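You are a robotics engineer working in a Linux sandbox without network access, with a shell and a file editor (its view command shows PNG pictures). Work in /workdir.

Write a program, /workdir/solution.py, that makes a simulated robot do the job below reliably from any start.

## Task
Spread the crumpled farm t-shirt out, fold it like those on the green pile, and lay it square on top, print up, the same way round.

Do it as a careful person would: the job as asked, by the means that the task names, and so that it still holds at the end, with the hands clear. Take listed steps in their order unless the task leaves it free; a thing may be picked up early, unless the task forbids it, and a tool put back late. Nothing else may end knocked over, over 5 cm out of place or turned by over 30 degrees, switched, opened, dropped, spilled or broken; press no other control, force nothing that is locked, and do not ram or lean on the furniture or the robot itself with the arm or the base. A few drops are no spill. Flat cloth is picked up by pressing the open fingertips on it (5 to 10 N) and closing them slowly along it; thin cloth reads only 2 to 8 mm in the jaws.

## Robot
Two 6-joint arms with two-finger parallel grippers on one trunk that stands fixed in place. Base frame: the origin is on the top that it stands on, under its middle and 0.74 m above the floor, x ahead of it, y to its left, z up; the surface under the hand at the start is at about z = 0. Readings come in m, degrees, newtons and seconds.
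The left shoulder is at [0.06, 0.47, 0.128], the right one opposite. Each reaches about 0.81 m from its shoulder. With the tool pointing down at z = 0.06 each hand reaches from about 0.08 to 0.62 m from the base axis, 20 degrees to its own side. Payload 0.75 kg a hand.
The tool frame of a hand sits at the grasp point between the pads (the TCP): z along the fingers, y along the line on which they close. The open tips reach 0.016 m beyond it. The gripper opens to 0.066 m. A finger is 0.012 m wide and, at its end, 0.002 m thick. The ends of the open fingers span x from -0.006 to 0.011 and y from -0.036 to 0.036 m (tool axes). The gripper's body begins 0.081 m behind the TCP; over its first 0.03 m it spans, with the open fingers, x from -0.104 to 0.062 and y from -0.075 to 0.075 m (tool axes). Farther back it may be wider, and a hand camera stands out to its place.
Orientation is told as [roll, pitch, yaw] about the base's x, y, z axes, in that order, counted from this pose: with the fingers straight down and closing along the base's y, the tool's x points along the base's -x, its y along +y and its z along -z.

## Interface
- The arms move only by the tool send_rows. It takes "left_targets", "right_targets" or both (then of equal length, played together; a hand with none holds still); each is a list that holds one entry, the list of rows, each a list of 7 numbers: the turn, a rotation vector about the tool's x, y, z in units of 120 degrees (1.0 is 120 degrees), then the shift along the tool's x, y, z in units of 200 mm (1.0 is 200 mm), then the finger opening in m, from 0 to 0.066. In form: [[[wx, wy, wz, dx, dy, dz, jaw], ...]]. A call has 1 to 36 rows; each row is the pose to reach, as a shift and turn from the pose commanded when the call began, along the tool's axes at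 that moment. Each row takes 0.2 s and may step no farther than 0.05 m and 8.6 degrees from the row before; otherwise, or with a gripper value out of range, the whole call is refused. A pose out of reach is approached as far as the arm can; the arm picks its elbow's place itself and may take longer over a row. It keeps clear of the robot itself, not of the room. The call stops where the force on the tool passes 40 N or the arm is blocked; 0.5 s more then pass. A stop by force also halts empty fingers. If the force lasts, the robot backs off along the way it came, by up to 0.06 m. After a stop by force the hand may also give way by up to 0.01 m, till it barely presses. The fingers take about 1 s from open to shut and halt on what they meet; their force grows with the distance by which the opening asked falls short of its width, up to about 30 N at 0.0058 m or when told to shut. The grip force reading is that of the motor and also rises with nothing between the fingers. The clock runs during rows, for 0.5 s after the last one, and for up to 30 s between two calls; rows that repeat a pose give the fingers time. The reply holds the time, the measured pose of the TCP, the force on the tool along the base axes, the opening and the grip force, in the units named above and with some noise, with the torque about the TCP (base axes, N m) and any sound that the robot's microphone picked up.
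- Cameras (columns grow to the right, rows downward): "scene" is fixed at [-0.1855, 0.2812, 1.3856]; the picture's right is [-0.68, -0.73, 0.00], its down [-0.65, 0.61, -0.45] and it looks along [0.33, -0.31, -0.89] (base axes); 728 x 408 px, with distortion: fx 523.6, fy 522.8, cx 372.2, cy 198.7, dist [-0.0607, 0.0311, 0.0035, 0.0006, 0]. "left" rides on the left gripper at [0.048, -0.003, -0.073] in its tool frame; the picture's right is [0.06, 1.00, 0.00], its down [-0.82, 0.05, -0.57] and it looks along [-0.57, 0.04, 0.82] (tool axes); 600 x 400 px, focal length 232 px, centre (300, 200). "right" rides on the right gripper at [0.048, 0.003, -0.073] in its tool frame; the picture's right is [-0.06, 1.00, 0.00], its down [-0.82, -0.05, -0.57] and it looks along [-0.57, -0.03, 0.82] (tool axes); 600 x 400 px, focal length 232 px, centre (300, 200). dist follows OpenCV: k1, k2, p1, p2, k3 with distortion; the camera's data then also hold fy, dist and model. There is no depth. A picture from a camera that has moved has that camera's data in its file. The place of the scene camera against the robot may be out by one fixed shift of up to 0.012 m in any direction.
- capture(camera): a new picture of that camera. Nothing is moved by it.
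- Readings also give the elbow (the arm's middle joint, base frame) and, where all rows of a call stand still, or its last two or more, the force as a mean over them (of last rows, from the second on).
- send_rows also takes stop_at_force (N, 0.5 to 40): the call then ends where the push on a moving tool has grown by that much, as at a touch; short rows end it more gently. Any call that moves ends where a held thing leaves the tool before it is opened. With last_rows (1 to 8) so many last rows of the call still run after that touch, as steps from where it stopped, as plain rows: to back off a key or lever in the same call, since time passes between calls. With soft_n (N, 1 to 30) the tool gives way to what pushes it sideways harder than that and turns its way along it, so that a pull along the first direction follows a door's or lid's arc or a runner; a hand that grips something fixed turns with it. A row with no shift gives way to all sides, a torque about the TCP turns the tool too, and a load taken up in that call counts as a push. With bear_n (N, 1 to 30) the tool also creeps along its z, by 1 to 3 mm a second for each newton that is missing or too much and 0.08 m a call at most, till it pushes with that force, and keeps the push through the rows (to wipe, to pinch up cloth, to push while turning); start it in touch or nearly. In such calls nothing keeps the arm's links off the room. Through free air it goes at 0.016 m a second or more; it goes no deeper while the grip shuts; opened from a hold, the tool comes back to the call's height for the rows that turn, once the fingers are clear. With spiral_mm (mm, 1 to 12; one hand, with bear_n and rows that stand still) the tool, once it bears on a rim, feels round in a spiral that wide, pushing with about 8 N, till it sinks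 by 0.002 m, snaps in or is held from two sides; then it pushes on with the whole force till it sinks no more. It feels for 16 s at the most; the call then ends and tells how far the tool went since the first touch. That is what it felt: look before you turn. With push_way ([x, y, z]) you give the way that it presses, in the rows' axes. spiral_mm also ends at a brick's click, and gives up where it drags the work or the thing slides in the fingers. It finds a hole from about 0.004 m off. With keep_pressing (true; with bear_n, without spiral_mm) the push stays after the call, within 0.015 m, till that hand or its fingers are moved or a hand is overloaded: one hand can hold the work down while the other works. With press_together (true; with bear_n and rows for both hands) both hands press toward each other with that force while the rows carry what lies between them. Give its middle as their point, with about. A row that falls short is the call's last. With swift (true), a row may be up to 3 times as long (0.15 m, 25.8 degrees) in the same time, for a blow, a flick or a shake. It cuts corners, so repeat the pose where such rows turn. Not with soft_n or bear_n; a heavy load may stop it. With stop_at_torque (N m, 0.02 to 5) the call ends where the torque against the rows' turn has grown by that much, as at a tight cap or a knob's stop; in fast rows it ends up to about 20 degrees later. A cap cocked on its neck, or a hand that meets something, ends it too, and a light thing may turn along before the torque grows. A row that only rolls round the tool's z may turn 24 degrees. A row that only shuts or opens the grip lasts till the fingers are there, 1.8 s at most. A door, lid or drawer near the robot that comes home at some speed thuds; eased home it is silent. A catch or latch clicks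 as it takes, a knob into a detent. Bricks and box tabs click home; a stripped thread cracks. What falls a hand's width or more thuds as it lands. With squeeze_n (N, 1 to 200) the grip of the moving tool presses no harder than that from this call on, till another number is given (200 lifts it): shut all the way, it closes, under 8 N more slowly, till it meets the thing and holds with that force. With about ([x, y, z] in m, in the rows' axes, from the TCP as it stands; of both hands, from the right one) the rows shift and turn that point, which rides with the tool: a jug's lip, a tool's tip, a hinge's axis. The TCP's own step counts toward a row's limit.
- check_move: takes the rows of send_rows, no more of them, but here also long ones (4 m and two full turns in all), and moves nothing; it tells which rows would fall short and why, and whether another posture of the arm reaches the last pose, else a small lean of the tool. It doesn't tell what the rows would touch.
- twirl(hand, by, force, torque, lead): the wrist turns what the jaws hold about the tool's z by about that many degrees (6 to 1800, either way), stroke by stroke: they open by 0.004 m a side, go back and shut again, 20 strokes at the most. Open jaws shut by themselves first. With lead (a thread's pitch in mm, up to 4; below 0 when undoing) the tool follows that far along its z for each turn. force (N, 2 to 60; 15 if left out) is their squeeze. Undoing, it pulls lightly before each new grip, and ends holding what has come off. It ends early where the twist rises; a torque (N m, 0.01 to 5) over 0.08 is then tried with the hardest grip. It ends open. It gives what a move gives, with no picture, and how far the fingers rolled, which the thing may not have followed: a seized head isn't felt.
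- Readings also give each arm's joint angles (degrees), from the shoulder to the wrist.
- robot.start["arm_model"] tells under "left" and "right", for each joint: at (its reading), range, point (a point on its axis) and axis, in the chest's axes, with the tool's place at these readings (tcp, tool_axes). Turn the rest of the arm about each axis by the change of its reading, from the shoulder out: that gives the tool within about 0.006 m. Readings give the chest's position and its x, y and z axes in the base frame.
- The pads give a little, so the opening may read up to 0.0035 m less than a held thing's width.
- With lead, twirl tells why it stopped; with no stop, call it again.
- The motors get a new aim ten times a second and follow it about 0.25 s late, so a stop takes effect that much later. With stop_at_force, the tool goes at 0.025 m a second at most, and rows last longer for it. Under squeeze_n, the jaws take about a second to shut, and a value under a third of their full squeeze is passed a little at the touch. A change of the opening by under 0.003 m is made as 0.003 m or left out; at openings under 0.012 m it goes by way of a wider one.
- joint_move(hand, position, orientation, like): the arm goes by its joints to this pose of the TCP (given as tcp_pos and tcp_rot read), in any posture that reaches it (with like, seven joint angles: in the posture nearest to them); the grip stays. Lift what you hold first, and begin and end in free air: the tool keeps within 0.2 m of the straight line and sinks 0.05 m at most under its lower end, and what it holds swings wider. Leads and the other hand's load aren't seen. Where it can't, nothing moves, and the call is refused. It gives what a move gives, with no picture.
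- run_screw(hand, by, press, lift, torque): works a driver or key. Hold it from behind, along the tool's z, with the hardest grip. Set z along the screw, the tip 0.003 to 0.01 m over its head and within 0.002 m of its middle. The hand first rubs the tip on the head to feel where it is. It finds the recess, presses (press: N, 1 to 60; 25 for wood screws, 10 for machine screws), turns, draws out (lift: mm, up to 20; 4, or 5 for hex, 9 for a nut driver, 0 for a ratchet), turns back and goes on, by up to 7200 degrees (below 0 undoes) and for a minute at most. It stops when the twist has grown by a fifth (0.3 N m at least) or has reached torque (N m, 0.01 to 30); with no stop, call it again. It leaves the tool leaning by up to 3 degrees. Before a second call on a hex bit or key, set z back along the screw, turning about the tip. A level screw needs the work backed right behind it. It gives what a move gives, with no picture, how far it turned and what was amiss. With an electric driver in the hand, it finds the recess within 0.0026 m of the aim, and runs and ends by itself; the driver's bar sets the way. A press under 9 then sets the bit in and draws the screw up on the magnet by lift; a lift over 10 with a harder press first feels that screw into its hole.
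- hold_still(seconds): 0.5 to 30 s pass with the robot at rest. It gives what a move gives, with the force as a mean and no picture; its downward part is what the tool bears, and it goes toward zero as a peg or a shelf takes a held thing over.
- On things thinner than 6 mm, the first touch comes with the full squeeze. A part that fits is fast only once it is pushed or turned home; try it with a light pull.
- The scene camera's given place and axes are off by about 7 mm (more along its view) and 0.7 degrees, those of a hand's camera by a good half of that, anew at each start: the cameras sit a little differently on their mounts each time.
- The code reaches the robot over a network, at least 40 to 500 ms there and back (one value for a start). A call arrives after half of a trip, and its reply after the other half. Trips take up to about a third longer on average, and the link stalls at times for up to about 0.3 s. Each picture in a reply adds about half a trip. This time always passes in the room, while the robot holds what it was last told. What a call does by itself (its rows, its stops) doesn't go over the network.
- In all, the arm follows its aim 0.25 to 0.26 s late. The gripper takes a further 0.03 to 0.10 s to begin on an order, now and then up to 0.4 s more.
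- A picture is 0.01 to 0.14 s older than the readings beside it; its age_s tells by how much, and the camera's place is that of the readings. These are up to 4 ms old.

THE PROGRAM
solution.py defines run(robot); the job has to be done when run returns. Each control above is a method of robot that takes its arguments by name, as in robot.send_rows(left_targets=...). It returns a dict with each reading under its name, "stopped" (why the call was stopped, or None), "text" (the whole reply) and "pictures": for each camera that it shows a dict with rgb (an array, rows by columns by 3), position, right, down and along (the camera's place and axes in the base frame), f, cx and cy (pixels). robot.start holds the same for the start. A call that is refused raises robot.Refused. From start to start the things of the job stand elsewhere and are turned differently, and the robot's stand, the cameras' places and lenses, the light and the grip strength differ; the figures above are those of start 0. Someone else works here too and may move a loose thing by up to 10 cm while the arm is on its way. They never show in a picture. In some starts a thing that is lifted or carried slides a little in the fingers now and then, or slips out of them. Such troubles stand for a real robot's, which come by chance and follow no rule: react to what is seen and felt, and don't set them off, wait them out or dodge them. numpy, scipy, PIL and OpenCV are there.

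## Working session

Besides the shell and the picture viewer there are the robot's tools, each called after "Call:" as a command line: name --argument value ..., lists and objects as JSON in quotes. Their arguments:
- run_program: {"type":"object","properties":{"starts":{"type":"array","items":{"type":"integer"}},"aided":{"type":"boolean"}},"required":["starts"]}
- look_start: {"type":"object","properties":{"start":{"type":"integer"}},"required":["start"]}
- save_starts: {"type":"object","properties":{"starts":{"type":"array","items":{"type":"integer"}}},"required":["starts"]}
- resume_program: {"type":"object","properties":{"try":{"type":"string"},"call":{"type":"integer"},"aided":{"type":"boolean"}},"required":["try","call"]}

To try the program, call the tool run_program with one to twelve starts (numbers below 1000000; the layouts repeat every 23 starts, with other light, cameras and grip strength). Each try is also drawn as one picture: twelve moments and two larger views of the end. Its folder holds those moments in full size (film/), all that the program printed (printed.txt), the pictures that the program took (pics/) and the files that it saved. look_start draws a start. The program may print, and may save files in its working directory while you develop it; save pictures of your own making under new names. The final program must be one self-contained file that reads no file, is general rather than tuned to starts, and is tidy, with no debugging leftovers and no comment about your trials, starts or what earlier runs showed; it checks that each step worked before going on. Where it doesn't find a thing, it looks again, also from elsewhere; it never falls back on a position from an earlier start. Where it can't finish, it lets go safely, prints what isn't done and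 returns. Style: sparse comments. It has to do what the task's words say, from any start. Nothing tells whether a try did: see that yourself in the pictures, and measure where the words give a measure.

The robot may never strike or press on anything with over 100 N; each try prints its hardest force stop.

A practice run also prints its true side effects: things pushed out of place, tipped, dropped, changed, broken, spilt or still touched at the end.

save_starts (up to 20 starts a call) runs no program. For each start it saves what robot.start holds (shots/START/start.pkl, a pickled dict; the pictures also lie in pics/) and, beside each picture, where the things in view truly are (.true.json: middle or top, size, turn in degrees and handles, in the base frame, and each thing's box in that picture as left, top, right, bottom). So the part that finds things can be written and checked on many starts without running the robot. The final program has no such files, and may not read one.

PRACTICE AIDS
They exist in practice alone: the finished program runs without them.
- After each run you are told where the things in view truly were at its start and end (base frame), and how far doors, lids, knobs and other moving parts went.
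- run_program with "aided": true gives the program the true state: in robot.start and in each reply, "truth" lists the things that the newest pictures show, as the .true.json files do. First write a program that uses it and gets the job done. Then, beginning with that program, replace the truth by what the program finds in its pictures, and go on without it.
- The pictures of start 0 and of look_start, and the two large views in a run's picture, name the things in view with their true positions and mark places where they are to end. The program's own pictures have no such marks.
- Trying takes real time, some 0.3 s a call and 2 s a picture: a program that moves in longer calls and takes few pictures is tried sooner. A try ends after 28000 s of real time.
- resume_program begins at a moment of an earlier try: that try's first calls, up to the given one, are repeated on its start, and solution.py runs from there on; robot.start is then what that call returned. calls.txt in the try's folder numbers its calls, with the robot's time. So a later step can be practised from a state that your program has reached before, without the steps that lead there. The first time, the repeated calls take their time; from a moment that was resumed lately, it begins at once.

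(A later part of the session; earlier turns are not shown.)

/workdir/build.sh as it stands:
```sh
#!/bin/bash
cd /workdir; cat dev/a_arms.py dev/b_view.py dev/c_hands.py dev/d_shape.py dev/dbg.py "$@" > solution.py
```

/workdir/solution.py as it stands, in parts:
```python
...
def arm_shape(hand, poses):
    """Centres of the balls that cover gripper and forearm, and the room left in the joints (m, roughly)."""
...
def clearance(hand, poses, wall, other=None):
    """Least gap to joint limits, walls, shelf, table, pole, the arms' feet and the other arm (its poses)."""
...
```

```bash
cd /workdir && cat dev/e6.py; cat dev/fake.py; cat /tmp/t1.py; cat util.py sheet.py
```

```text
SQUEEZE = 28
MID = 0.13

def shirt_mask(W):
    W.look()
    m = W.view.cloth & ~W.pile
    lab, n = ndimage.label(grown(grown(m, -0.003), 0.003))
    return lab == 1 + np.argmax(np.bincount(lab.ravel())[1:])

def mark(W, name, extra=(), lines=()):
    snap(W.view, name, [], list(lines) + [np.array([t[0], t[0] + 0.04 * t[1]]) for t in extra])

def grip_at(W, h, t, closing=None, slack=45, other=None):
    g, room = W.pinch_pose(h, t[0] + 0.013 * t[1], heading(t[1]) + 90 if closing is None else closing, slack, other)
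    if room < 0.002 and slack < 90:
        return grip_at(W, h, t, closing, 90, other)
    return g if room > 0.002 else None

def grips_at(W, tl, tr, closing=None, slack=45):
    r = grip_at(W, "right", tr, closing, slack)
    l = None if r is None else grip_at(W, "left", tl, closing, slack, r + pose(W.shift["right"], 0, 0, 0, 0, 0))
    return None if l is None else {"left": l, "right": r}

def stretch_lay(W, g, d, top, hem):
    A = W.arms
    if len(W.pinch(g)) < 2: raise Trouble("missed")
    def ends(x, d):
        return {"left": np.array([x, MID + d / 2]), "right": np.array([x, MID - d / 2])}
    def both(x, d, z, **k):
        return {h: W.at(h, p, z, **k) for h, p in ends(x, d).items()}
    z, x0, x1, depth = (0.46, 0.065, 0.505, 0.41) if hem else (0.39, 0.16, 0.46, 0.28)
    up = both(0.25, d, z, lean=20)
    up["left"][YAW], up["right"][YAW] = (-90, 90) if hem else (np.clip(A.aim["left"][YAW], -110, 20), np.clip(A.aim["right"][YAW], 40, 130))
    A.go({h: pose(z=0.12, side=0) for h in HANDS}, up)
    while d < top:
        d += 0.02
        A.go(both(0.25, d, z))
        F = (A.now["right_force"][1] - A.now["left_force"][1]) / 2
        log(f"   STRETCH d={d:.3f} F={F:.1f} w={A.width('left')},{A.width('right')}")
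        if F > 5.2:
            d -= 0.02
            break
    A.go(both(x0, d, z), {"left": pose(), "rows": 4}, *W.lay(ends(x0, d), ends(x1, d), depth), step=0.033)
    W.let_go(HANDS); W.park()

def draw_out(W, g):
    A = W.arms
    if not W.pinch({"left": g}): raise Trouble("missed")
    a, b = np.array([0.35, 0.52]), np.array([0.35, -0.02])
    legs = W.lay({"left": a}, {"left": b}, 0.48)
    for leg, lean in zip(legs, np.linspace(50, 0, 7)): leg["left"][LEAN] = lean
    A.go({"left": pose(z=0.15, side=0)}, {"left": W.at("left", (0.33, 0.33), 0.45, lean=30, yaw=-40)}, {"left": W.at("left", a, 0.58, lean=60)}, {"left": pose(), "rows": 5}, *legs, step=0.042)
    W.let_go(["left"]); W.park()
    T = tips(shirt_mask(W))
    tr, tl = min(T, key=lambda t: length(t[0] - b)), max(T, key=lambda t: length(t[0] - b))
    mark(W, "line", [tl, tr])
    g = grips_at(W, tl, tr)
    if g is None: raise Trouble("unreachable")
    stretch_lay(W, g, min(length(tl[0] - tr[0]) - 0.01, 0.48), 0.53, False)

def spread(W):
    shapes = FoldedShapes()
    for k in range(9):
        try:
            m = shirt_mask(W); T = tips(m); ring = outline(m)
            frame, fit = fit_flat(m)
            q, C, clear = shapes.fit(m)
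            log("state", round(fit, 2), round(frame.angle), round(q, 2), clear, (W.view.orange & m).sum())
            first = lobes(m)
            if fit > 0.86 and abs(wrap(frame.angle - 180)) < 20:
                mark(W, "flat", [], [frame.table(np.vstack([SHIRT, SHIRT[:1]]))])
                if (W.view.orange & m).sum() < 30: return frame
                first = [min(T, key=lambda t: length(t[0] - frame.table(CORNERS[3])))]
            elif q > 0.84:
                near = [min(T, key=lambda t: length(t[0] - c)) for c in C]
                err = np.array([length(t[0] - c) for t, c in zip(near, C)])
                edge = np.linspace(near[0][0], near[1][0], 9)
                straight = cKDTree(ring).query(edge)[0].max() < 0.02 and 0.26 < length(edge[0] - edge[-1]) < 0.35
                log("err", np.round(err, 3), straight)
                pair = HEM if clear[HEM].all() and err[HEM].max() < 0.035 and straight else SLEEVES if clear[SLEEVES].all() and err[SLEEVES].max() < 0.07 else None
                if pair:
                    tl, tr = sorted([near[i] for i in pair], key=lambda t: -t[0][1])
                    mark(W, "laid", [tl, tr], shapes.parts)
                    g = grips_at(W, tl, tr, 0, 16) if pair is HEM else grips_at(W, tl, tr)
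                    if g is not None:
                        stretch_lay(W, g, *((0.315, 0.3, True) if pair is HEM else (0.43, 0.465, False)))
                        continue
                first = [near[i] for i in (2, 3, 0, 1) if clear[i] and err[i] < 0.03] + first
            t = next(t for t in first if grip_at(W, "left", t) is not None)
            mark(W, "heap", [t])
            draw_out(W, grip_at(W, "left", t))
        except Trouble as e:
            log("trouble", e)
            W.let_go(HANDS); W.park()

def turn_over(W, moves, end_z=0.03, rise=0.8, lean=None):
    """moves: {hand: (grip, end place)}"""
    A = W.arms
    if len(W.pinch({h: g for h, (g, _) in moves.items()})) < len(moves): raise Trouble("missed")
    legs = []
    for a in np.radians(np.arange(30, 181, 30)):
        t = (1 - np.cos(a)) / 2
        legs.append({h: W.at(h, g[:2] + t * (e - g[:2]), 0.02 + t * (end_z - 0.02) + rise * length(e - g[:2]) / 2 * np.sin(a), side=g[SIDE] * (1 - t) ** 2,
                             lean=None if lean is None else g[LEAN] + t * (lean - g[LEAN])) for h, (g, e) in moves.items()})
    A.go(*legs, step=0.03)
    W.let_go(list(moves), 0.03); W.park(list(moves))

HALF = 0.092
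def side_move(W, h, frame, m, side, u0, u1, other=None):
    uv = frame.own(outline(m)); uv = uv[(uv[:, 0] > u0) & (uv[:, 0] < u1)]
    u, v = uv[(side * uv[:, 1]).argmax()]; v *= side
    log("   side", side, u0, round(u, 3), round(v, 3))
    if v < HALF + 0.015: return {}
    t = (frame.table([u, side * v]), -side * frame.across)
    g = grip_at(W, h, t, frame.angle + 90, 48 if u0 > 0.1 else 90, other)
    if g is None: raise Trouble("unreachable")
    return {h: (g, frame.table([u, side * (2 * HALF - v + 0.013)]))}

def fold(W, frame, V):
    SLEEVE, HEMC, PIT = (0.27, 0.4), (0.018, 0.03), (0.2, 0.22)
    box = [frame.table([[0, -HALF], [0.43, -HALF], [0.43, HALF], [0, HALF], [0, -HALF]])]
    R, L = 1, -1
    plan = [[("right", R, SLEEVE), ("left", R, HEMC)]] if V < 2 else [[("right", R, SLEEVE)], [("left", R, HEMC)]]
    plan += [[[("left", L, SLEEVE)], [("left", L, HEMC)]], [[("left", L, HEMC)], [("left", L, SLEEVE)]], [[("left", L, PIT)], [("left", L, SLEEVE)], [("left", L, HEMC)]]][V]
    m = shirt_mask(W)
    for step in plan:
        moves = {}
        for h, side, (u0, u1) in step:
            moves.update(side_move(W, h, frame, m, side, u0, u1))
        if moves:
            try:
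                turn_over(W, moves)
            except Trouble as e:
                log("trouble", e); W.let_go(HANDS); W.park()
            m = shirt_mask(W); mark(W, "fold", [], box)
    log("HALF FOLD")
    uv = frame.own(outline(m)); top = uv[:, 0].max()
    near = uv[uv[:, 0] < uv[:, 0].min() + 0.05]
    cs = [near[(s * near[:, 1] - near[:, 0]).argmax()] for s in (L, R)]
    ts = [(frame.table(c), unit(frame.along - s * frame.across)) for c, s in zip(cs, (L, R))]
    ts = [(t[0] + 0.006 * t[1], t[1]) for t in ts]
    g = grips_at(W, *ts, slack=90)
    if g is None: raise Trouble("unreachable")
    turn_over(W, {h: (g[h], frame.table([top - 0.02, frame.own(g[h][:2])[1]])) for h in HANDS}, end_z=0.04, lean=25)
    m = shirt_mask(W); mark(W, "half", [], box)

def run(robot):
    robot = Spy(robot)
    W = Worker(robot); A = W.arms
    pm = [m for m in W.view.pieces() if GRID[m][:, 1].mean() < -0.1][0]
    W.pile = grown(pm, 0.006)
    V = int(abs(robot.start["left_tcp_pos"][0]) * 1e4) % 3
    log("variant", V)
    try:
        frame = spread(W)
        if frame: fold(W, frame, V)
    except Trouble as e:
        log("trouble", e); print("trouble", e)
# kinematic dry run: checks row limits and clearances, replays start pictures
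import sys, os, pickle, numpy as np
sys.path.insert(0,'/workdir'); os.makedirs('/tmp/t',exist_ok=True); os.chdir('/tmp/t')
import solution as S
from scipy.spatial.transform import Rotation as Rot
class Fake:
    class Refused(Exception): pass
    def __init__(s,st,pics=None):
        import json
        s.start=pickle.load(open(f'/workdir/shots/{st}/start.pkl','rb')); s.start['truth']=json.load(open(f'/workdir/shots/{st}/pics/000_scene.true.json'))['things']
        s.r=dict(s.start); s.pics=pics or []; s.cur=s.start['pictures']['scene']; s.wall=0.6+[t for t in s.start['truth'] if t['name'].startswith('folded')][0]['centre'][0]-0.153
        s.P={h:(np.array(s.r[h+'_tcp_pos']),Rot.from_euler('xyz',s.r[h+'_tcp_rot'],degrees=True).as_matrix()@S.FINGERS_DOWN) for h in S.HANDS}
    def capture(s,camera):
        if camera=='scene' and s.pics: s.cur=s.pics.pop(0)
        if camera=='scene': return {'pictures':{camera:s.cur}}
        p,R=s.P[camera]; import cv2
        pic=dict(position=p+R@[0.048,0,-0.073],right=R@[0,1.,0],down=R@[-0.82,0,-0.57],along=R@[-0.57,0,0.82],f=232.,cx=300.,cy=200.)
        u,v=np.meshgrid(np.arange(600),np.arange(400)); d=pic['along']+((u-300)/232)[...,None]*pic['right']+((v-200)/232)[...,None]*pic['down']
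        P=pic['position']+d*((0.004-pic['position'][2])/np.minimum(d[...,2],-1e-3))[...,None]; uv=S.project(s.cur,P).clip(-9,9999).astype(np.float32)
        pic['rgb']=cv2.remap(s.cur['rgb'],uv[...,0],uv[...,1],1); return {'pictures':{camera:pic}}
    def par(s,h):
        a=S.Arms.__new__(S.Arms); a.now={h+'_tcp_pos':s.P[h][0],h+'_tcp_rot':Rot.from_matrix(s.P[h][1]@S.FINGERS_DOWN).as_euler('xyz',degrees=True),h+'_grip_width':0}
        return a.measured(h)
    def hold_still(s,seconds): return s.r
    def send_rows(s,**k):
        hs=[h for h in S.HANDS if h+'_targets' in k]; n=len(k[hs[0]+'_targets'][0]); assert n<=36
        P0=dict(s.P); worst=(9,); f=3 if k.get('swift') else 1; s.r=dict(s.r)
        for i in range(n):
            for h in hs:
                row=np.array(k[h+'_targets'][0][i]); p=P0[h][0]+P0[h][1]@row[3:6]*0.2; R=P0[h][1]@Rot.from_rotvec(row[:3]*np.radians(120)).as_matrix()
                assert np.linalg.norm(p-s.P[h][0])<=0.05*f and np.degrees(Rot.from_matrix(s.P[h][1].T@R).magnitude())<=8.6*f,(i,h)
                s.P[h]=(p,R); s.r[h+'_grip_width']=max(row[6],0.002)
            for h in hs: worst=min(worst,(round(float(S.clearance(h,s.par(h),s.wall,s.par(S.OTHER[h]))),3),h,i,s.par(h).round(2).tolist()))
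        for h in hs:
            s.r[h+'_tcp_pos']=s.P[h][0].round(4).tolist(); s.r[h+'_tcp_rot']=Rot.from_matrix(s.P[h][1]@S.FINGERS_DOWN).as_euler('xyz',degrees=True).round(1).tolist()
        s.r['clock']=round(s.r['clock']+0.2*n+0.8,1)
        if worst[0]<0.006 or os.environ.get('V'): print('t',s.r['clock'],'rows',n,'tight',worst)
        s.r['stopped']=None
        return s.r
import sys,glob; sys.path.insert(0,'/workdir/dev'); sys.path.insert(0,'/workdir')
from fake import *
import util,time
sc=util.scenes('/workdir/runs/008_start1'); P={r['n']:util.load(p) for r,p in sc}; print(list(P))
f=Fake(13); f.pics=[f.cur,P[10],P[33],P[58]]
fl=dict(P[78]); fl['position']=fl['position']-[0.055,0,0]; f.pics+=[fl]
S.run(f); print(f.r['clock'])
import pickle, json, numpy as np, cv2
def project(p, P):
    P=np.asarray(P,float); d=P-np.asarray(p['position'])
    z=d@np.asarray(p['along']); x=d@np.asarray(p['right'])/z; y=d@np.asarray(p['down'])/z
    if 'dist' in p:
        k1,k2,p1,p2,k3=p['dist']; r=x*x+y*y; g=1+k1*r+k2*r*r+k3*r**3
        x,y=x*g+2*p1*x*y+p2*(r+2*x*x), y*g+p1*(r+2*y*y)+2*p2*x*y
    return np.stack([p['f']*x+p['cx'],p.get('fy',p['f'])*y+p['cy']],-1)
def top(p,z=0,x0=-0.15,x1=0.7,y0=-0.7,y1=0.7,res=0.001,grid=True):
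    xs=np.arange(x1,x0,-res); ys=np.arange(y1,y0,-res)
    X,Y=np.meshgrid(xs,ys,indexing='ij')
    uv=project(p,np.stack([X,Y,np.full_like(X,z)],-1)).astype(np.float32)
    im=cv2.remap(p['rgb'][:,:,::-1].copy(),uv[...,0],uv[...,1],cv2.INTER_CUBIC)
    if grid:
        for x in np.arange(np.ceil(x0*10)/10,x1,0.1):
            r=int((x1-x)/res); im[min(r,len(im)-1),::4]=(255,0,0); cv2.putText(im,f'{x:.1f}',(0,r),0,0.45,(0,255,255),1)
        for y in np.arange(np.ceil(y0*10)/10,y1,0.1):
            c=int((y1-y)/res); im[::4,min(c,im.shape[1]-1)]=(255,0,0); cv2.putText(im,f'{y:.1f}',(c,12),0,0.45,(0,255,255),1)
    return im
def load(png):
    p=json.load(open(png[:-4]+'.json')); p={k:(np.array(v) if isinstance(v,list) else v) for k,v in p.items()}
    p['rgb']=cv2.imread(png)[:,:,::-1].copy(); return p
def scenes(d):
    """(rec, png) for each scene capture of a run"""
    import glob
    recs=[r for r in json.load(open(d+'/recs.json')) if r['cam']=='scene']
    pngs=sorted(glob.glob(d+'/pics/*_scene.png'))
    return list(zip(recs,pngs[len(pngs)-len(recs):]))
import sys, glob, cv2, numpy as np, re
from mont import mont
# sheet.py out cols width crop(r0,r1,c0,c1 or -) files...
out,cols,w,crop=sys.argv[1:5]; ims=[]
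for f in sys.argv[5:]:
    im=cv2.imread(f)
    if im is None: im=np.zeros((660,940,3),np.uint8)
    if crop!='-':
        r0,r1,c0,c1=map(int,crop.split(',')); im=im[r0:r1,c0:c1]
    h=int(im.shape[0]*int(w)/im.shape[1]); im=cv2.resize(im,(int(w),h),interpolation=cv2.INTER_AREA)
    m=re.search(r'start(\d+)',f); cv2.putText(im,(m.group(1) if m else '')+' '+f.split('/')[-1][:-4],(3,14),0,0.5,(0,0,160),1); ims.append(im)
mont(ims,out,int(cols),int(w))
```

View /workdir/start0/pics/000_scene.png

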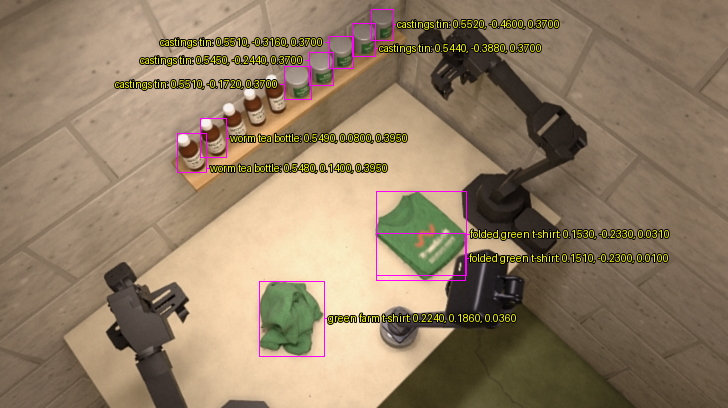

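```bash
cd /workdir && ./build.sh dev/e6.py && V=1 python3 /tmp/t1.py | awk '{ if ($6 ~ /-0/ || $6 ~ /0\.00/) print }' | head -30; cat /tmp/t/log.txt | grep -v '^#' | head -60; cat shots/0/pics/000_scene.true.json
```

```text
t 104.8 rows 19 tight (-0.012, 'left', 14, [0.48, 0.0, 0.11, -25.53, 39.94, 10.25, 0.0])
t 113.6 rows 16 tight (0.008, 'left', 12, [0.51, 0.06, 0.05, -25.53, 26.05, 0.26, 0.0])
t 144.8 rows 3 tight (-0.005, 'left', 2, [0.5, 0.17, 0.08, -148.26, 15.0, -0.0, 0.0])
t 156.0 rows 24 tight (-0.013, 'right', 19, [0.47, -0.01, 0.11, 19.47, 37.6, -11.03, 0.0])
t 165.6 rows 20 tight (0.005, 'right', 3, [0.45, -0.01, 0.11, 19.47, 42.79, -8.47, 0.0])
variant 0
state 0.18 252 0.0 None 0
   sight left [0. 0.] [0. 0.] 1.0 1130.0
   sight left [0. 0.] [0. 0.] 1.0 1004.0
   sight right [0. 0.] [0. 0.] 1.0 1036.0
   STRETCH d=0.435 F=-0.5 w=0.002,0.002
   STRETCH d=0.455 F=-0.5 w=0.002,0.002
   STRETCH d=0.475 F=-0.5 w=0.002,0.002
   STRETCH d=0.495 F=-0.5 w=0.002,0.002
   STRETCH d=0.515 F=-0.5 w=0.002,0.002
   STRETCH d=0.535 F=-0.5 w=0.002,0.002
   parts [108, 100]
state 0.5 150 0.86 [ True  True  True  True] 0
err [0.014 0.019 0.064 0.059] False
   sight left [0. 0.] [0. 0.] 1.0 1070.0
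   sight right [0. 0.] [0. 0.] 1.0 1502.0
   STRETCH d=0.450 F=-0.5 w=0.002,0.002
   STRETCH d=0.470 F=-0.5 w=0.002,0.002
   parts [77, 131]
state 0.71 0 0.94 [ True  True  True  True] 0
err [0.014 0.007 0.032 0.019] True
   sight left [0. 0.] [0. 0.] 1.0 970.0
   sight right [0. 0.] [0. 0.] 1.0 1097.0
   parts [34, 174]
state 0.91 179 0.93 [ True  True  True  True] 0
   side 1 0.27 0.324 0.243
   side 1 0.018 0.03 0.143
   sight right [0. 0.] [0. 0.] 1.0 1162.0
   sight left [0. 0.] [0. 0.] 1.0 473.0
   side -1 0.27 0.318 0.242
   sight left [0. 0.] [0. 0.] 1.0 905.0
   side -1 0.018 0.029 0.156
   sight left [0. 0.] [0. 0.] 1.0 892.0
HALF FOLD
   sight left [0. 0.] [0. 0.] 1.0 1028.0
   sight right [0. 0.] [0. 0.] 1.0 922.0
{"time_s": 0.0, "things": [{"name": "green farm t-shirt", "centre": [0.224, 0.186, 0.036], "corners": [[0.264, 0.098, 0.006], [0.312, 0.197, 0.023], [0.211, 0.292, 0.009], [0.117, 0.211, 0.008]], "top_z": 0.117, "own_corners": [[0.203, 0.164, 0.002], [0.225, 0.214, 0.002], [0.215, 0.273, 0.001], [0.266, 0.142, 0.001]], "lies_open": 0.17, "neck": [0.216, 0.228, 0.056], "box": [259, 281, 324, 356]}, {"name": "castings tin", "centre": [0.552, -0.46, 0.37], "size": [0.058, 0.058, 0.06], "yaw": -82.0, "tilt": 0, "foot_top_z": [0.34, 0.4], "box": [371, 9, 393, 40]}, {"name": "castings tin", "centre": [0.544, -0.388, 0.37], "size": [0.058, 0.058, 0.06], "yaw": -83.0, "tilt": 0, "foot_top_z": [0.34, 0.4], "box": [352, 23, 375, 56]}, {"name": "castings tin", "centre": [0.551, -0.316, 0.37], "size": [0.058, 0.058, 0.06], "yaw": -94.0, "tilt": 0, "foot_top_z": [0.34, 0.4], "box": [329, 36, 353, 68]}, {"name": "castings tin", "centre": [0.545, -0.244, 0.37], "size": [0.058, 0.058, 0.06], "yaw": -99.0, "tilt": 0, "foot_top_z": [0.34, 0.4], "box": [309, 52, 333,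 85]}, {"name": "worm tea bottle", "centre": [0.548, 0.14, 0.395], "size": [0.042, 0.042, 0.11], "yaw": -90.0, "tilt": 0, "foot_top_z": [0.34, 0.45], "box": [177, 133, 206, 172]}, {"name": "castings tin", "centre": [0.551, -0.172, 0.37], "size": [0.058, 0.058, 0.06], "yaw": -91.0, "tilt": 0, "foot_top_z": [0.34, 0.4], "box": [284, 66, 311, 99]}, {"name": "folded green t-shirt", "centre": [0.153, -0.233, 0.031], "size": [0.189, 0.229, 0.021], "yaw": -89.0, "tilt": 0, "foot_top_z": [0.021, 0.042], "box": [376, 191, 466, 275]}, {"name": "folded green t-shirt", "centre": [0.151, -0.23, 0.01], "size": [0.189, 0.229, 0.021], "yaw": -91.0, "tilt": 0, "foot_top_z": [-0.002, 0.022], "box": [376, 233, 465, 280]}, {"name": "worm tea bottle", "centre": [0.549, 0.08, 0.395], "size": [0.042, 0.042, 0.11], "yaw": -99.0, "tilt": 0, "foot_top_z": [0.34, 0.45], "box": [200, 118, 226, 157]}]}
```

```bash
cd /workdir && cat > /tmp/t2.py <<'E'
import sys; sys.path.insert(0,'/workdir'); import os; os.chdir('/tmp/t')
import solution as S, numpy as np
for h,p in (('left',[0.48,0,0.11,-25.53,39.94,10.25,0]),('right',[0.47,-0.01,0.11,19.47,37.6,-11.03,0]),('left',[0.5,0.17,0.08,-148.26,15,0,0])):
    for l in range(0,70,6):
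        q=np.array(p,float); q[4]=l
        c,room=S.arm_shape(h,q)
        print(h,l,round(float(room),3),round(float(S.clearance(h,q,0.6)),3))
E
python3 /tmp/t2.py
```

```text
left 0 -0.056 -0.056
left 6 -0.036 -0.036
left 12 -0.015 -0.015
left 18 0.006 -0.005
left 24 0.026 -0.01
left 30 0.047 -0.013
left 36 0.058 -0.014
left 42 0.025 -0.01
left 48 -0.006 -0.006
left 54 -0.037 -0.037
left 60 -0.067 -0.067
left 66 -0.096 -0.096
right 0 -0.043 -0.043
right 6 -0.022 -0.022
right 12 -0.002 -0.002
right 18 0.019 -0.006
right 24 0.04 -0.01
right 30 0.06 -0.012
right 36 0.048 -0.011
right 42 0.016 -0.006
right 48 -0.015 -0.015
right 54 -0.045 -0.045
right 60 -0.075 -0.075
right 66 -0.104 -0.104
left 0 0.046 -0.032
left 6 0.067 -0.025
left 12 0.087 -0.009
left 18 0.108 0.008
left 24 0.1 0.028
left 30 0.071 0.048
left 36 0.042 0.042
left 42 0.013 0.013
left 48 -0.017 -0.017
left 54 -0.047 -0.047
left 60 -0.077 -0.077
left 66 -0.108 -0.108
```

Call:
run_program --starts '[6,13,15,17,0,2,3,4,1,5,9,10]' --aided true

```text
start 6: the program ran to its end; ended at 189 s after 83 calls; force stops 0; side effects: none; picture: runs/009_start6/film.png
truly, at the start (base frame, m): green farm t-shirt middle [0.189, 0.205, 0.036], its own corners (two of the hem, then the upper outer ends) [[0.182, 0.176, 0.002], [0.177, 0.231, 0.002], [0.138, 0.277, 0.001], [0.248, 0.189, 0.001]], the middle of its top edge [0.161, 0.238, 0.056], 17% lying open; castings tin middle [0.552, -0.46, 0.37], turned -82.0 degrees; castings tin middle [0.544, -0.388, 0.37], turned -83.0 degrees; castings tin middle [0.551, -0.316, 0.37], turned -94.0 degrees; worm tea bottle middle [0.548, 0.14, 0.395], turned -90.0 degrees; castings tin middle [0.545, -0.244, 0.37], turned -99.0 degrees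; worm tea bottle middle [0.549, 0.08, 0.395], turned -99.0 degrees; castings tin middle [0.551, -0.172, 0.37], turned -91.0 degrees; folded green t-shirt middle [0.153, -0.233, 0.031], turned -89.0 degrees; worm tea bottle middle [0.547, 0.02, 0.395], turned -95.0 degrees; folded green t-shirt middle [0.151, -0.23, 0.01], turned -91.0 degrees; worm tea bottle middle [0.546, -0.1, 0.395], turned -82.0 degrees
truly, at the end (base frame, m): green farm t-shirt middle [0.22, 0.111, 0.016], its own corners (two of the hem, then the upper outer ends) [[0.131, 0.244, 0.022], [0.086, 0.081, 0.005], [0.202, 0.127, 0.006], [0.272, 0.107, 0.015]], the middle of its top edge [0.141, 0.097, 0.002], 27% lying open; castings tin middle [0.544, -0.388, 0.37], turned -83.0 degrees; castings tin middle [0.552, -0.46, 0.37], turned -82.0 degrees; folded green t-shirt middle [0.153, -0.233, 0.031], turned -89.0 degrees; folded green t-shirt middle [0.151, -0.23, 0.01], turned -91.0 degrees; castings tin middle [0.551, -0.316, 0.37], turned -94.0 degrees; castings tin middle [0.545, -0.244, 0.37], turned -99.0 degrees; castings tin middle [0.551, -0.172, 0.37], turned -91.0 degrees

start 13: the program ran to its end; ended at 459 s after 183 calls; force stops 0; side effects: none; picture: runs/009_start13/film.png
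truly, at the start (base frame, m): green farm t-shirt middle [0.206, 0.208, 0.036], its own corners (two of the hem, then the upper outer ends) [[0.192, 0.181, 0.002], [0.199, 0.236, 0.002], [0.172, 0.29, 0.001], [0.259, 0.179, 0.001]], the middle of its top edge [0.186, 0.247, 0.056], 17% lying open; castings tin middle [0.552, -0.46, 0.37], turned -82.0 degrees; castings tin middle [0.544, -0.388, 0.37], turned -83.0 degrees; castings tin middle [0.551, -0.316, 0.37], turned -94.0 degrees; castings tin middle [0.545, -0.244, 0.37], turned -99.0 degrees; castings tin middle [0.551, -0.172, 0.37], turned -91.0 degrees; folded green t-shirt middle [0.153, -0.233, 0.031], turned -89.0 degrees; folded green t-shirt middle [0.151, -0.23, 0.01], turned -91.0 degrees; worm tea bottle middle [0.55, -0.04, 0.395], turned -84.0 degrees; worm tea bottle middle [0.546, -0.1, 0.395], turned -82.0 degrees
truly, at the end (base frame, m): green farm t-shirt middle [0.354, 0.128, 0.005], its own corners (two of the hem, then the upper outer ends) [[0.466, -0.136, 0.004], [0.314, 0.078, 0.002], [0.441, 0.388, 0.008], [0.161, -0.005, 0.012]], the middle of its top edge [0.227, 0.247, 0.002], 72% lying open; castings tin middle [0.552, -0.46, 0.37], turned -82.0 degrees; castings tin middle [0.544, -0.388, 0.37], turned -83.0 degrees; folded green t-shirt middle [0.153, -0.233, 0.031], turned -89.0 degrees; castings tin middle [0.551, -0.316, 0.37], turned -94.0 degrees; folded green t-shirt middle [0.151, -0.23, 0.01], turned -91.0 degrees; castings tin middle [0.545, -0.244, 0.37], turned -99.0 degrees; castings tin middle [0.551, -0.172, 0.37], turned -91.0 degrees

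start 15: the program ran to its end; ended at 221 s after 97 calls; force stops 0; side effects: none; picture: runs/009_start15/film.png
truly, at the start (base frame, m): green farm t-shirt middle [0.135, 0.247, 0.036], its own corners (two of the hem, then the upper outer ends) [[0.122, 0.219, 0.002], [0.127, 0.274, 0.002], [0.099, 0.327, 0.001], [0.189, 0.219, 0.001]], the middle of its top edge [0.114, 0.285, 0.056], 17% lying open; castings tin middle [0.552, -0.46, 0.37], turned -82.0 degrees; castings tin middle [0.544, -0.388, 0.37], turned -83.0 degrees; castings tin middle [0.551, -0.316, 0.37], turned -94.0 degrees; castings tin middle [0.545, -0.244, 0.37], turned -99.0 degrees; worm tea bottle middle [0.548, 0.14, 0.395], turned -90.0 degrees; castings tin middle [0.551, -0.172, 0.37], turned -91.0 degrees; folded green t-shirt middle [0.153, -0.233, 0.031], turned -89.0 degrees; worm tea bottle middle [0.549, 0.08, 0.395], turned -99.0 degrees; folded green t-shirt middle [0.151, -0.23, 0.01], turned -91.0 degrees; worm tea bottle middle [0.546, -0.1, 0.395], turned -82.0 degrees
truly, at the end (base frame, m): green farm t-shirt middle [0.351, 0.12, 0.007], its own corners (two of the hem, then the upper outer ends) [[0.494, -0.011, 0.005], [0.486, 0.286, 0.014], [0.24, 0.323, 0.001], [0.348, 0.004, 0.001]], the middle of its top edge [0.163, 0.085, 0.003], 73% lying open; castings tin middle [0.544, -0.388, 0.37], turned -83.0 degrees; castings tin middle [0.552, -0.46, 0.37], turned -82.0 degrees; folded green t-shirt middle [0.153, -0.233, 0.031], turned -89.0 degrees; castings tin middle [0.551, -0.316, 0.37], turned -94.0 degrees; folded green t-shirt middle [0.151, -0.23, 0.01], turned -91.0 degrees; castings tin middle [0.545, -0.244, 0.37],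 turned -99.0 degrees; castings tin middle [0.551, -0.172, 0.37], turned -91.0 degrees

start 17: the program ran to its end; ended at 201 s after 74 calls; force stops 0; side effects: none; picture: runs/009_start17/film.png
truly, at the start (base frame, m): green farm t-shirt middle [0.225, 0.185, 0.036], its own corners (two of the hem, then the upper outer ends) [[0.211, 0.158, 0.002], [0.218, 0.213, 0.002], [0.19, 0.266, 0.001], [0.279, 0.157, 0.001]], the middle of its top edge [0.204, 0.224, 0.056], 18% lying open; worm tea bottle middle [0.548, 0.14, 0.395], turned -90.0 degrees; worm tea bottle middle [0.549, 0.08, 0.395], turned -99.0 degrees; folded green t-shirt middle [0.153, -0.233, 0.031], turned -89.0 degrees; folded green t-shirt middle [0.151, -0.23, 0.01], turned -91.0 degrees; worm tea bottle middle [0.547, 0.02, 0.395], turned -95.0 degrees; worm tea bottle middle [0.546, -0.1, 0.395], turned -82.0 degrees
truly, at the end (base frame, m): green farm t-shirt middle [0.239, 0.13, 0.013], its own corners (two of the hem, then the upper outer ends) [[0.153, 0.28, 0.034], [0.187, -0.019, 0.036], [0.227, 0.168, 0.013], [0.244, 0.109, 0.016]], the middle of its top edge [0.143, 0.14, 0.003], 31% lying open; folded green t-shirt middle [0.153, -0.233, 0.031], turned -89.0 degrees; folded green t-shirt middle [0.151, -0.23, 0.01], turned -91.0 degrees

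start 0: the program ran to its end; ended at 153 s after 68 calls; force stops 0; side effects: none; picture: runs/009_start0/film.png
truly, at the start (base frame, m): green farm t-shirt middle [0.224, 0.186, 0.036], its own corners (two of the hem, then the upper outer ends) [[0.203, 0.164, 0.002], [0.225, 0.214, 0.002], [0.215, 0.273, 0.001], [0.266, 0.142, 0.001]], the middle of its top edge [0.216, 0.228, 0.056], 17% lying open; castings tin middle [0.552, -0.46, 0.37], turned -82.0 degrees; castings tin middle [0.544, -0.388, 0.37], turned -83.0 degrees; castings tin middle [0.551, -0.316, 0.37], turned -94.0 degrees; castings tin middle [0.545, -0.244, 0.37], turned -99.0 degrees; worm tea bottle middle [0.548, 0.14, 0.395], turned -90.0 degrees; castings tin middle [0.551, -0.172, 0.37], turned -91.0 degrees; folded green t-shirt middle [0.153, -0.233, 0.031], turned -89.0 degrees; folded green t-shirt middle [0.151, -0.23, 0.01], turned -91.0 degrees; worm tea bottle middle [0.549, 0.08, 0.395], turned -99.0 degrees
truly, at the end (base frame, m): green farm t-shirt middle [0.32, 0.089, 0.006], its own corners (two of the hem, then the upper outer ends) [[0.517, 0.149, 0.041], [0.49, -0.026, 0.008], [0.21, -0.113, 0.003], [0.269, 0.094, 0.021]], the middle of its top edge [0.124, 0.125, 0.002], 69% lying open; castings tin middle [0.552, -0.46, 0.37], turned -82.0 degrees; castings tin middle [0.544, -0.388, 0.37], turned -83.0 degrees; folded green t-shirt middle [0.153, -0.233, 0.031], turned -89.0 degrees; castings tin middle [0.551, -0.316, 0.37], turned -94.0 degrees; folded green t-shirt middle [0.151, -0.23, 0.01], turned -91.0 degrees; castings tin middle [0.545, -0.244, 0.37], turned -99.0 degrees; castings tin middle [0.551, -0.172, 0.37], turned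 -91.0 degrees
trouble the right arm has no room

start 2: the program ran to its end; ended at 333 s after 140 calls; force stops 0; side effects: none; picture: runs/009_start2/film.png
truly, at the start (base frame, m): green farm t-shirt middle [0.21, 0.228, 0.036], its own corners (two of the hem, then the upper outer ends) [[0.186, 0.21, 0.002], [0.216, 0.257, 0.002], [0.215, 0.317, 0.001], [0.245, 0.179, 0.001]], the middle of its top edge [0.209, 0.272, 0.056], 17% lying open; castings tin middle [0.594, -0.388, 0.37], turned -83.0 degrees; folded green t-shirt middle [0.203, -0.233, 0.031], turned -89.0 degrees; folded green t-shirt middle [0.201, -0.23, 0.01], turned -91.0 degrees; worm tea bottle middle [0.598, 0.14, 0.395], turned -90.0 degrees
truly, at the end (base frame, m): green farm t-shirt middle [0.343, 0.115, 0.006], its own corners (two of the hem, then the upper outer ends) [[0.497, 0.29, 0.016], [0.527, -0.028, 0.012], [0.231, -0.07, 0.002], [0.268, 0.311, 0.001]], the middle of its top edge [0.149, 0.094, 0.002], 82% lying open; folded green t-shirt middle [0.203, -0.233, 0.031], turned -89.0 degrees; folded green t-shirt middle [0.201, -0.23, 0.01], turned -91.0 degrees; castings tin middle [0.594, -0.388, 0.37], turned -83.0 degrees

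start 3: the program ran to its end; ended at 197 s after 82 calls; force stops 0; side effects: none; picture: runs/009_start3/film.png
truly, at the start (base frame, m): green farm t-shirt middle [0.229, 0.204, 0.036], its own corners (two of the hem, then the upper outer ends) [[0.208, 0.182, 0.002], [0.231, 0.232, 0.002], [0.22, 0.291, 0.001], [0.271, 0.16, 0.001]], the middle of its top edge [0.221, 0.246, 0.056], 17% lying open; worm tea bottle middle [0.548, 0.14, 0.395], turned -90.0 degrees; castings tin middle [0.545, -0.244, 0.37], turned -99.0 degrees; worm tea bottle middle [0.549, 0.08, 0.395], turned -99.0 degrees; castings tin middle [0.551, -0.172, 0.37], turned -91.0 degrees; folded green t-shirt middle [0.153, -0.233, 0.031], turned -89.0 degrees; folded green t-shirt middle [0.151, -0.23, 0.01], turned -91.0 degrees; worm tea bottle middle [0.547, 0.02, 0.395], turned -95.0 degrees
truly, at the end (base frame, m): green farm t-shirt middle [0.339, 0.12, 0.009], its own corners (two of the hem, then the upper outer ends) [[0.532, 0.168, 0.043], [0.521, -0.002, 0.014], [0.237, 0.168, 0.015], [0.264, 0.092, 0.025]], the middle of its top edge [0.143, 0.115, 0.002], 51% lying open; folded green t-shirt middle [0.153, -0.233, 0.031], turned -89.0 degrees; folded green t-shirt middle [0.151, -0.23, 0.01], turned -91.0 degrees; castings tin middle [0.545, -0.244, 0.37], turned -99.0 degrees; castings tin middle [0.551, -0.172, 0.37], turned -91.0 degrees
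trouble the right arm has no room

start 4: the program crashed; ended at 131 s after 58 calls; force stops 0; side effects: none; picture: runs/009_start4/film.png
truly, at the start (base frame, m): green farm t-shirt middle [0.274, 0.243, 0.036], its own corners (two of the hem, then the upper outer ends) [[0.255, 0.22, 0.002], [0.273, 0.272, 0.002], [0.257, 0.33, 0.001], [0.32, 0.204, 0.001]], the middle of its top edge [0.262, 0.285, 0.056], 18% lying open; castings tin middle [0.602, -0.46, 0.37], turned -82.0 degrees; castings tin middle [0.594, -0.388, 0.37], turned -83.0 degrees; castings tin middle [0.601, -0.316, 0.37], turned -94.0 degrees; castings tin middle [0.595, -0.244, 0.37], turned -99.0 degrees; folded green t-shirt middle [0.203, -0.233, 0.031], turned -89.0 degrees; folded green t-shirt middle [0.201, -0.23, 0.01], turned -91.0 degrees; castings tin middle [0.601, -0.172, 0.37], turned -91.0 degrees; worm tea bottle middle [0.597, 0.02, 0.395], turned -95.0 degrees
truly, at the end (base frame, m): green farm t-shirt middle [0.337, 0.137, 0.007], its own corners (two of the hem, then the upper outer ends) [[0.491, 0.271, 0.008], [0.453, -0.017, 0.006], [0.236, 0.17, 0.019], [0.285, 0.308, 0.001]], the middle of its top edge [0.141, 0.103, 0.002], 63% lying open; folded green t-shirt middle [0.2, -0.237, 0.031], turned -90.0 degrees; folded green t-shirt middle [0.201, -0.231, 0.01], turned -92.0 degrees; castings tin middle [0.594, -0.388, 0.37], turned -83.0 degrees; castings tin middle [0.602, -0.46, 0.37], turned -82.0 degrees; castings tin middle [0.601, -0.316, 0.37], turned -94.0 degrees; castings tin middle [0.595, -0.244, 0.37], turned -99.0 degrees; castings tin middle [0.601, -0.172, 0.37], turned -91.0 degrees
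Traceback (most recent call last):
  File "solution.py", line 754, in run
    if frame: fold(W, frame, V)
              ~~~~^^^^^^^^^^^^^
  File "solution.py", line 727, in fold
    moves.update(side_move(W, h, frame, m, side, u0, u1))
                 ~~~~~~~~~^^^^^^^^^^^^^^^^^^^^^^^^^^^^^^
  File "solution.py", line 709, in side_move
    u, v = uv[(side * uv[:, 1]).argmax()]; v *= side
              ~~~~~~~~~~~~~~~~~~~~~~~~^^
ValueError: attempt to get argmax of an empty sequence

start 1: the program crashed; ended at 149 s after 72 calls; force stops 0; side effects: none; picture: runs/009_start1/film.png
truly, at the start (base frame, m): green farm t-shirt middle [0.152, 0.222, 0.036], its own corners (two of the hem, then the upper outer ends) [[0.139, 0.194, 0.002], [0.144, 0.249, 0.002], [0.115, 0.302, 0.001], [0.206, 0.195, 0.001]], the middle of its top edge [0.131, 0.26, 0.056], 17% lying open; castings tin middle [0.552, -0.46, 0.37], turned -82.0 degrees; castings tin middle [0.544, -0.388, 0.37], turned -83.0 degrees; castings tin middle [0.551, -0.316, 0.37], turned -94.0 degrees; castings tin middle [0.545, -0.244, 0.37], turned -99.0 degrees; castings tin middle [0.551, -0.172, 0.37], turned -91.0 degrees; worm tea bottle middle [0.547, 0.02, 0.395], turned -95.0 degrees; folded green t-shirt middle [0.153, -0.233, 0.031], turned -89.0 degrees; folded green t-shirt middle [0.151, -0.23, 0.01], turned -91.0 degrees; worm tea bottle middle [0.55, -0.04, 0.395], turned -84.0 degrees; worm tea bottle middle [0.546, -0.1, 0.395], turned -82.0 degrees
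truly, at the end (base frame, m): green farm t-shirt middle [0.317, 0.131, 0.011], its own corners (two of the hem, then the upper outer ends) [[0.439, 0.272, 0.007], [0.487, -0.004, 0.03], [0.196, 0.16, 0.01], [0.3, 0.158, 0.017]], the middle of its top edge [0.126, 0.117, 0.002], 49% lying open; castings tin middle [0.552, -0.46, 0.37], turned -82.0 degrees; castings tin middle [0.544, -0.388, 0.37], turned -83.0 degrees; folded green t-shirt middle [0.153, -0.233, 0.031], turned -89.0 degrees; castings tin middle [0.551, -0.316, 0.37], turned -94.0 degrees; folded green t-shirt middle [0.151, -0.23, 0.01], turned -91.0 degrees; castings tin middle [0.545, -0.244, 0.37], turned -99.0 degrees; castings tin middle [0.551, -0.172, 0.37], turned -91.0 degrees
Traceback (most recent call last):
  File "solution.py", line 754, in run
    if frame: fold(W, frame, V)
              ~~~~^^^^^^^^^^^^^
  File "solution.py", line 727, in fold
    moves.update(side_move(W, h, frame, m, side, u0, u1))
                 ~~~~~~~~~^^^^^^^^^^^^^^^^^^^^^^^^^^^^^^
  File "solution.py", line 709, in side_move
    u, v = uv[(side * uv[:, 1]).argmax()]; v *= side
              ~~~~~~~~~~~~~~~~~~~~~~~~^^
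ValueError: attempt to get argmax of an empty sequence

start 5: the program crashed; ended at 152 s after 65 calls; force stops 0; side effects: none; picture: runs/009_start5/film.png
truly, at the start (base frame, m): green farm t-shirt middle [0.151, 0.211, 0.036], its own corners (two of the hem, then the upper outer ends) [[0.136, 0.185, 0.002], [0.146, 0.239, 0.002], [0.122, 0.294, 0.001], [0.203, 0.179, 0.001]], the middle of its top edge [0.133, 0.25, 0.056], 17% lying open; castings tin middle [0.552, -0.46, 0.37], turned -82.0 degrees; castings tin middle [0.544, -0.388, 0.37], turned -83.0 degrees; castings tin middle [0.551, -0.316, 0.37], turned -94.0 degrees; worm tea bottle middle [0.548, 0.14, 0.395], turned -90.0 degrees; castings tin middle [0.545, -0.244, 0.37], turned -99.0 degrees; worm tea bottle middle [0.549, 0.08, 0.395], turned -99.0 degrees; castings tin middle [0.551, -0.172, 0.37], turned -91.0 degrees; folded green t-shirt middle [0.153, -0.233, 0.031], turned -89.0 degrees; folded green t-shirt middle [0.151, -0.23, 0.01], turned -91.0 degrees; worm tea bottle middle [0.547, 0.02, 0.395], turned -95.0 degrees; worm tea bottle middle [0.546, -0.1, 0.395], turned -82.0 degrees
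truly, at the end (base frame, m): green farm t-shirt middle [0.323, 0.165, 0.008], its own corners (two of the hem, then the upper outer ends) [[0.496, 0.291, 0.015], [0.459, -0.003, 0.019], [0.226, 0.167, 0.036], [0.279, 0.302, 0.001]], the middle of its top edge [0.127, 0.135, 0.002], 66% lying open; castings tin middle [0.552, -0.46, 0.37], turned -82.0 degrees; castings tin middle [0.544, -0.388, 0.37], turned -83.0 degrees; folded green t-shirt middle [0.153, -0.233, 0.031], turned -89.0 degrees; folded green t-shirt middle [0.151, -0.23, 0.01], turned -91.0 degrees; castings tin middle [0.551, -0.316, 0.37], turned -94.0 degrees; castings tin middle [0.545, -0.244, 0.37], turned -99.0 degrees; castings tin middle [0.551, -0.172, 0.37], turned -91.0 degrees
Traceback (most recent call last):
  File "solution.py", line 754, in run
    if frame: fold(W, frame, V)
              ~~~~^^^^^^^^^^^^^
  File "solution.py", line 727, in fold
    moves.update(side_move(W, h, frame, m, side, u0, u1))
                 ~~~~~~~~~^^^^^^^^^^^^^^^^^^^^^^^^^^^^^^
  File "solution.py", line 709, in side_move
    u, v = uv[(side * uv[:, 1]).argmax()]; v *= side
              ~~~~~~~~~~~~~~~~~~~~~~~~^^
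ValueError: attempt to get argmax of an empty sequence

start 9: the program ran to its end; ended at 316 s after 127 calls; force stops 0; side effects: none; picture: runs/009_start9/film.png
truly, at the start (base frame, m): green farm t-shirt middle [0.2, 0.182, 0.036], its own corners (two of the hem, then the upper outer ends) [[0.184, 0.157, 0.002], [0.196, 0.211, 0.002], [0.173, 0.266, 0.001], [0.251, 0.149, 0.001]], the middle of its top edge [0.183, 0.223, 0.056], 18% lying open; castings tin middle [0.552, -0.46, 0.37], turned -82.0 degrees; castings tin middle [0.544, -0.388, 0.37], turned -83.0 degrees; castings tin middle [0.551, -0.316, 0.37], turned -94.0 degrees; castings tin middle [0.545, -0.244, 0.37], turned -99.0 degrees; worm tea bottle middle [0.548, 0.14, 0.395], turned -90.0 degrees; castings tin middle [0.551, -0.172, 0.37], turned -91.0 degrees; worm tea bottle middle [0.549, 0.08, 0.395], turned -99.0 degrees; folded green t-shirt middle [0.153, -0.233, 0.031], turned -89.0 degrees; folded green t-shirt middle [0.151, -0.23, 0.01], turned -91.0 degrees; worm tea bottle middle [0.546, -0.1, 0.395], turned -82.0 degrees
truly, at the end (base frame, m): green farm t-shirt middle [0.415, 0.162, 0.009], its own corners (two of the hem, then the upper outer ends) [[0.471, -0.09, 0.018], [0.277, 0.105, 0.02], [0.489, 0.39, 0.002], [0.28, 0.113, 0.001]], the middle of its top edge [0.439, 0.325, 0.002], 44% lying open; castings tin middle [0.552, -0.46, 0.37], turned -82.0 degrees; castings tin middle [0.544, -0.388, 0.37], turned -83.0 degrees; folded green t-shirt middle [0.153, -0.233, 0.031], turned -89.0 degrees; castings tin middle [0.551, -0.316, 0.37], turned -94.0 degrees; folded green t-shirt middle [0.151, -0.23, 0.01], turned -91.0 degrees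; castings tin middle [0.545, -0.244, 0.37], turned -99.0 degrees; castings tin middle [0.551, -0.172, 0.37], turned -91.0 degrees

start 10: the program ran to its end; ended at 188 s after 92 calls; force stops 0; side effects: none; picture: runs/009_start10/film.png
truly, at the start (base frame, m): green farm t-shirt middle [0.157, 0.212, 0.036], its own corners (two of the hem, then the upper outer ends) [[0.151, 0.182, 0.002], [0.143, 0.237, 0.002], [0.102, 0.28, 0.001], [0.216, 0.199, 0.001]], the middle of its top edge [0.127, 0.243, 0.056], 17% lying open; castings tin middle [0.552, -0.46, 0.37], turned -82.0 degrees; castings tin middle [0.544, -0.388, 0.37], turned -83.0 degrees; castings tin middle [0.551, -0.316, 0.37], turned -94.0 degrees; castings tin middle [0.545, -0.244, 0.37], turned -99.0 degrees; castings tin middle [0.551, -0.172, 0.37], turned -91.0 degrees; folded green t-shirt middle [0.153, -0.233, 0.031], turned -89.0 degrees; folded green t-shirt middle [0.151, -0.23, 0.01], turned -91.0 degrees; worm tea bottle middle [0.548, 0.14, 0.395], turned -90.0 degrees
truly, at the end (base frame, m): green farm t-shirt middle [0.316, 0.136, 0.01], its own corners (two of the hem, then the upper outer ends) [[0.509, 0.208, 0.029], [0.517, 0.062, 0.005], [0.178, 0.141, 0.013], [0.268, 0.138, 0.02]], the middle of its top edge [0.119, 0.117, 0.002], 51% lying open; castings tin middle [0.552, -0.46, 0.37], turned -82.0 degrees; castings tin middle [0.544, -0.388, 0.37], turned -83.0 degrees; folded green t-shirt middle [0.153, -0.233, 0.031], turned -89.0 degrees; castings tin middle [0.551, -0.316, 0.37], turned -94.0 degrees; folded green t-shirt middle [0.151, -0.23, 0.01], turned -91.0 degrees; castings tin middle [0.545, -0.244, 0.37], turned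 -99.0 degrees; castings tin middle [0.551, -0.172, 0.37], turned -91.0 degrees
trouble the right arm has no room
```

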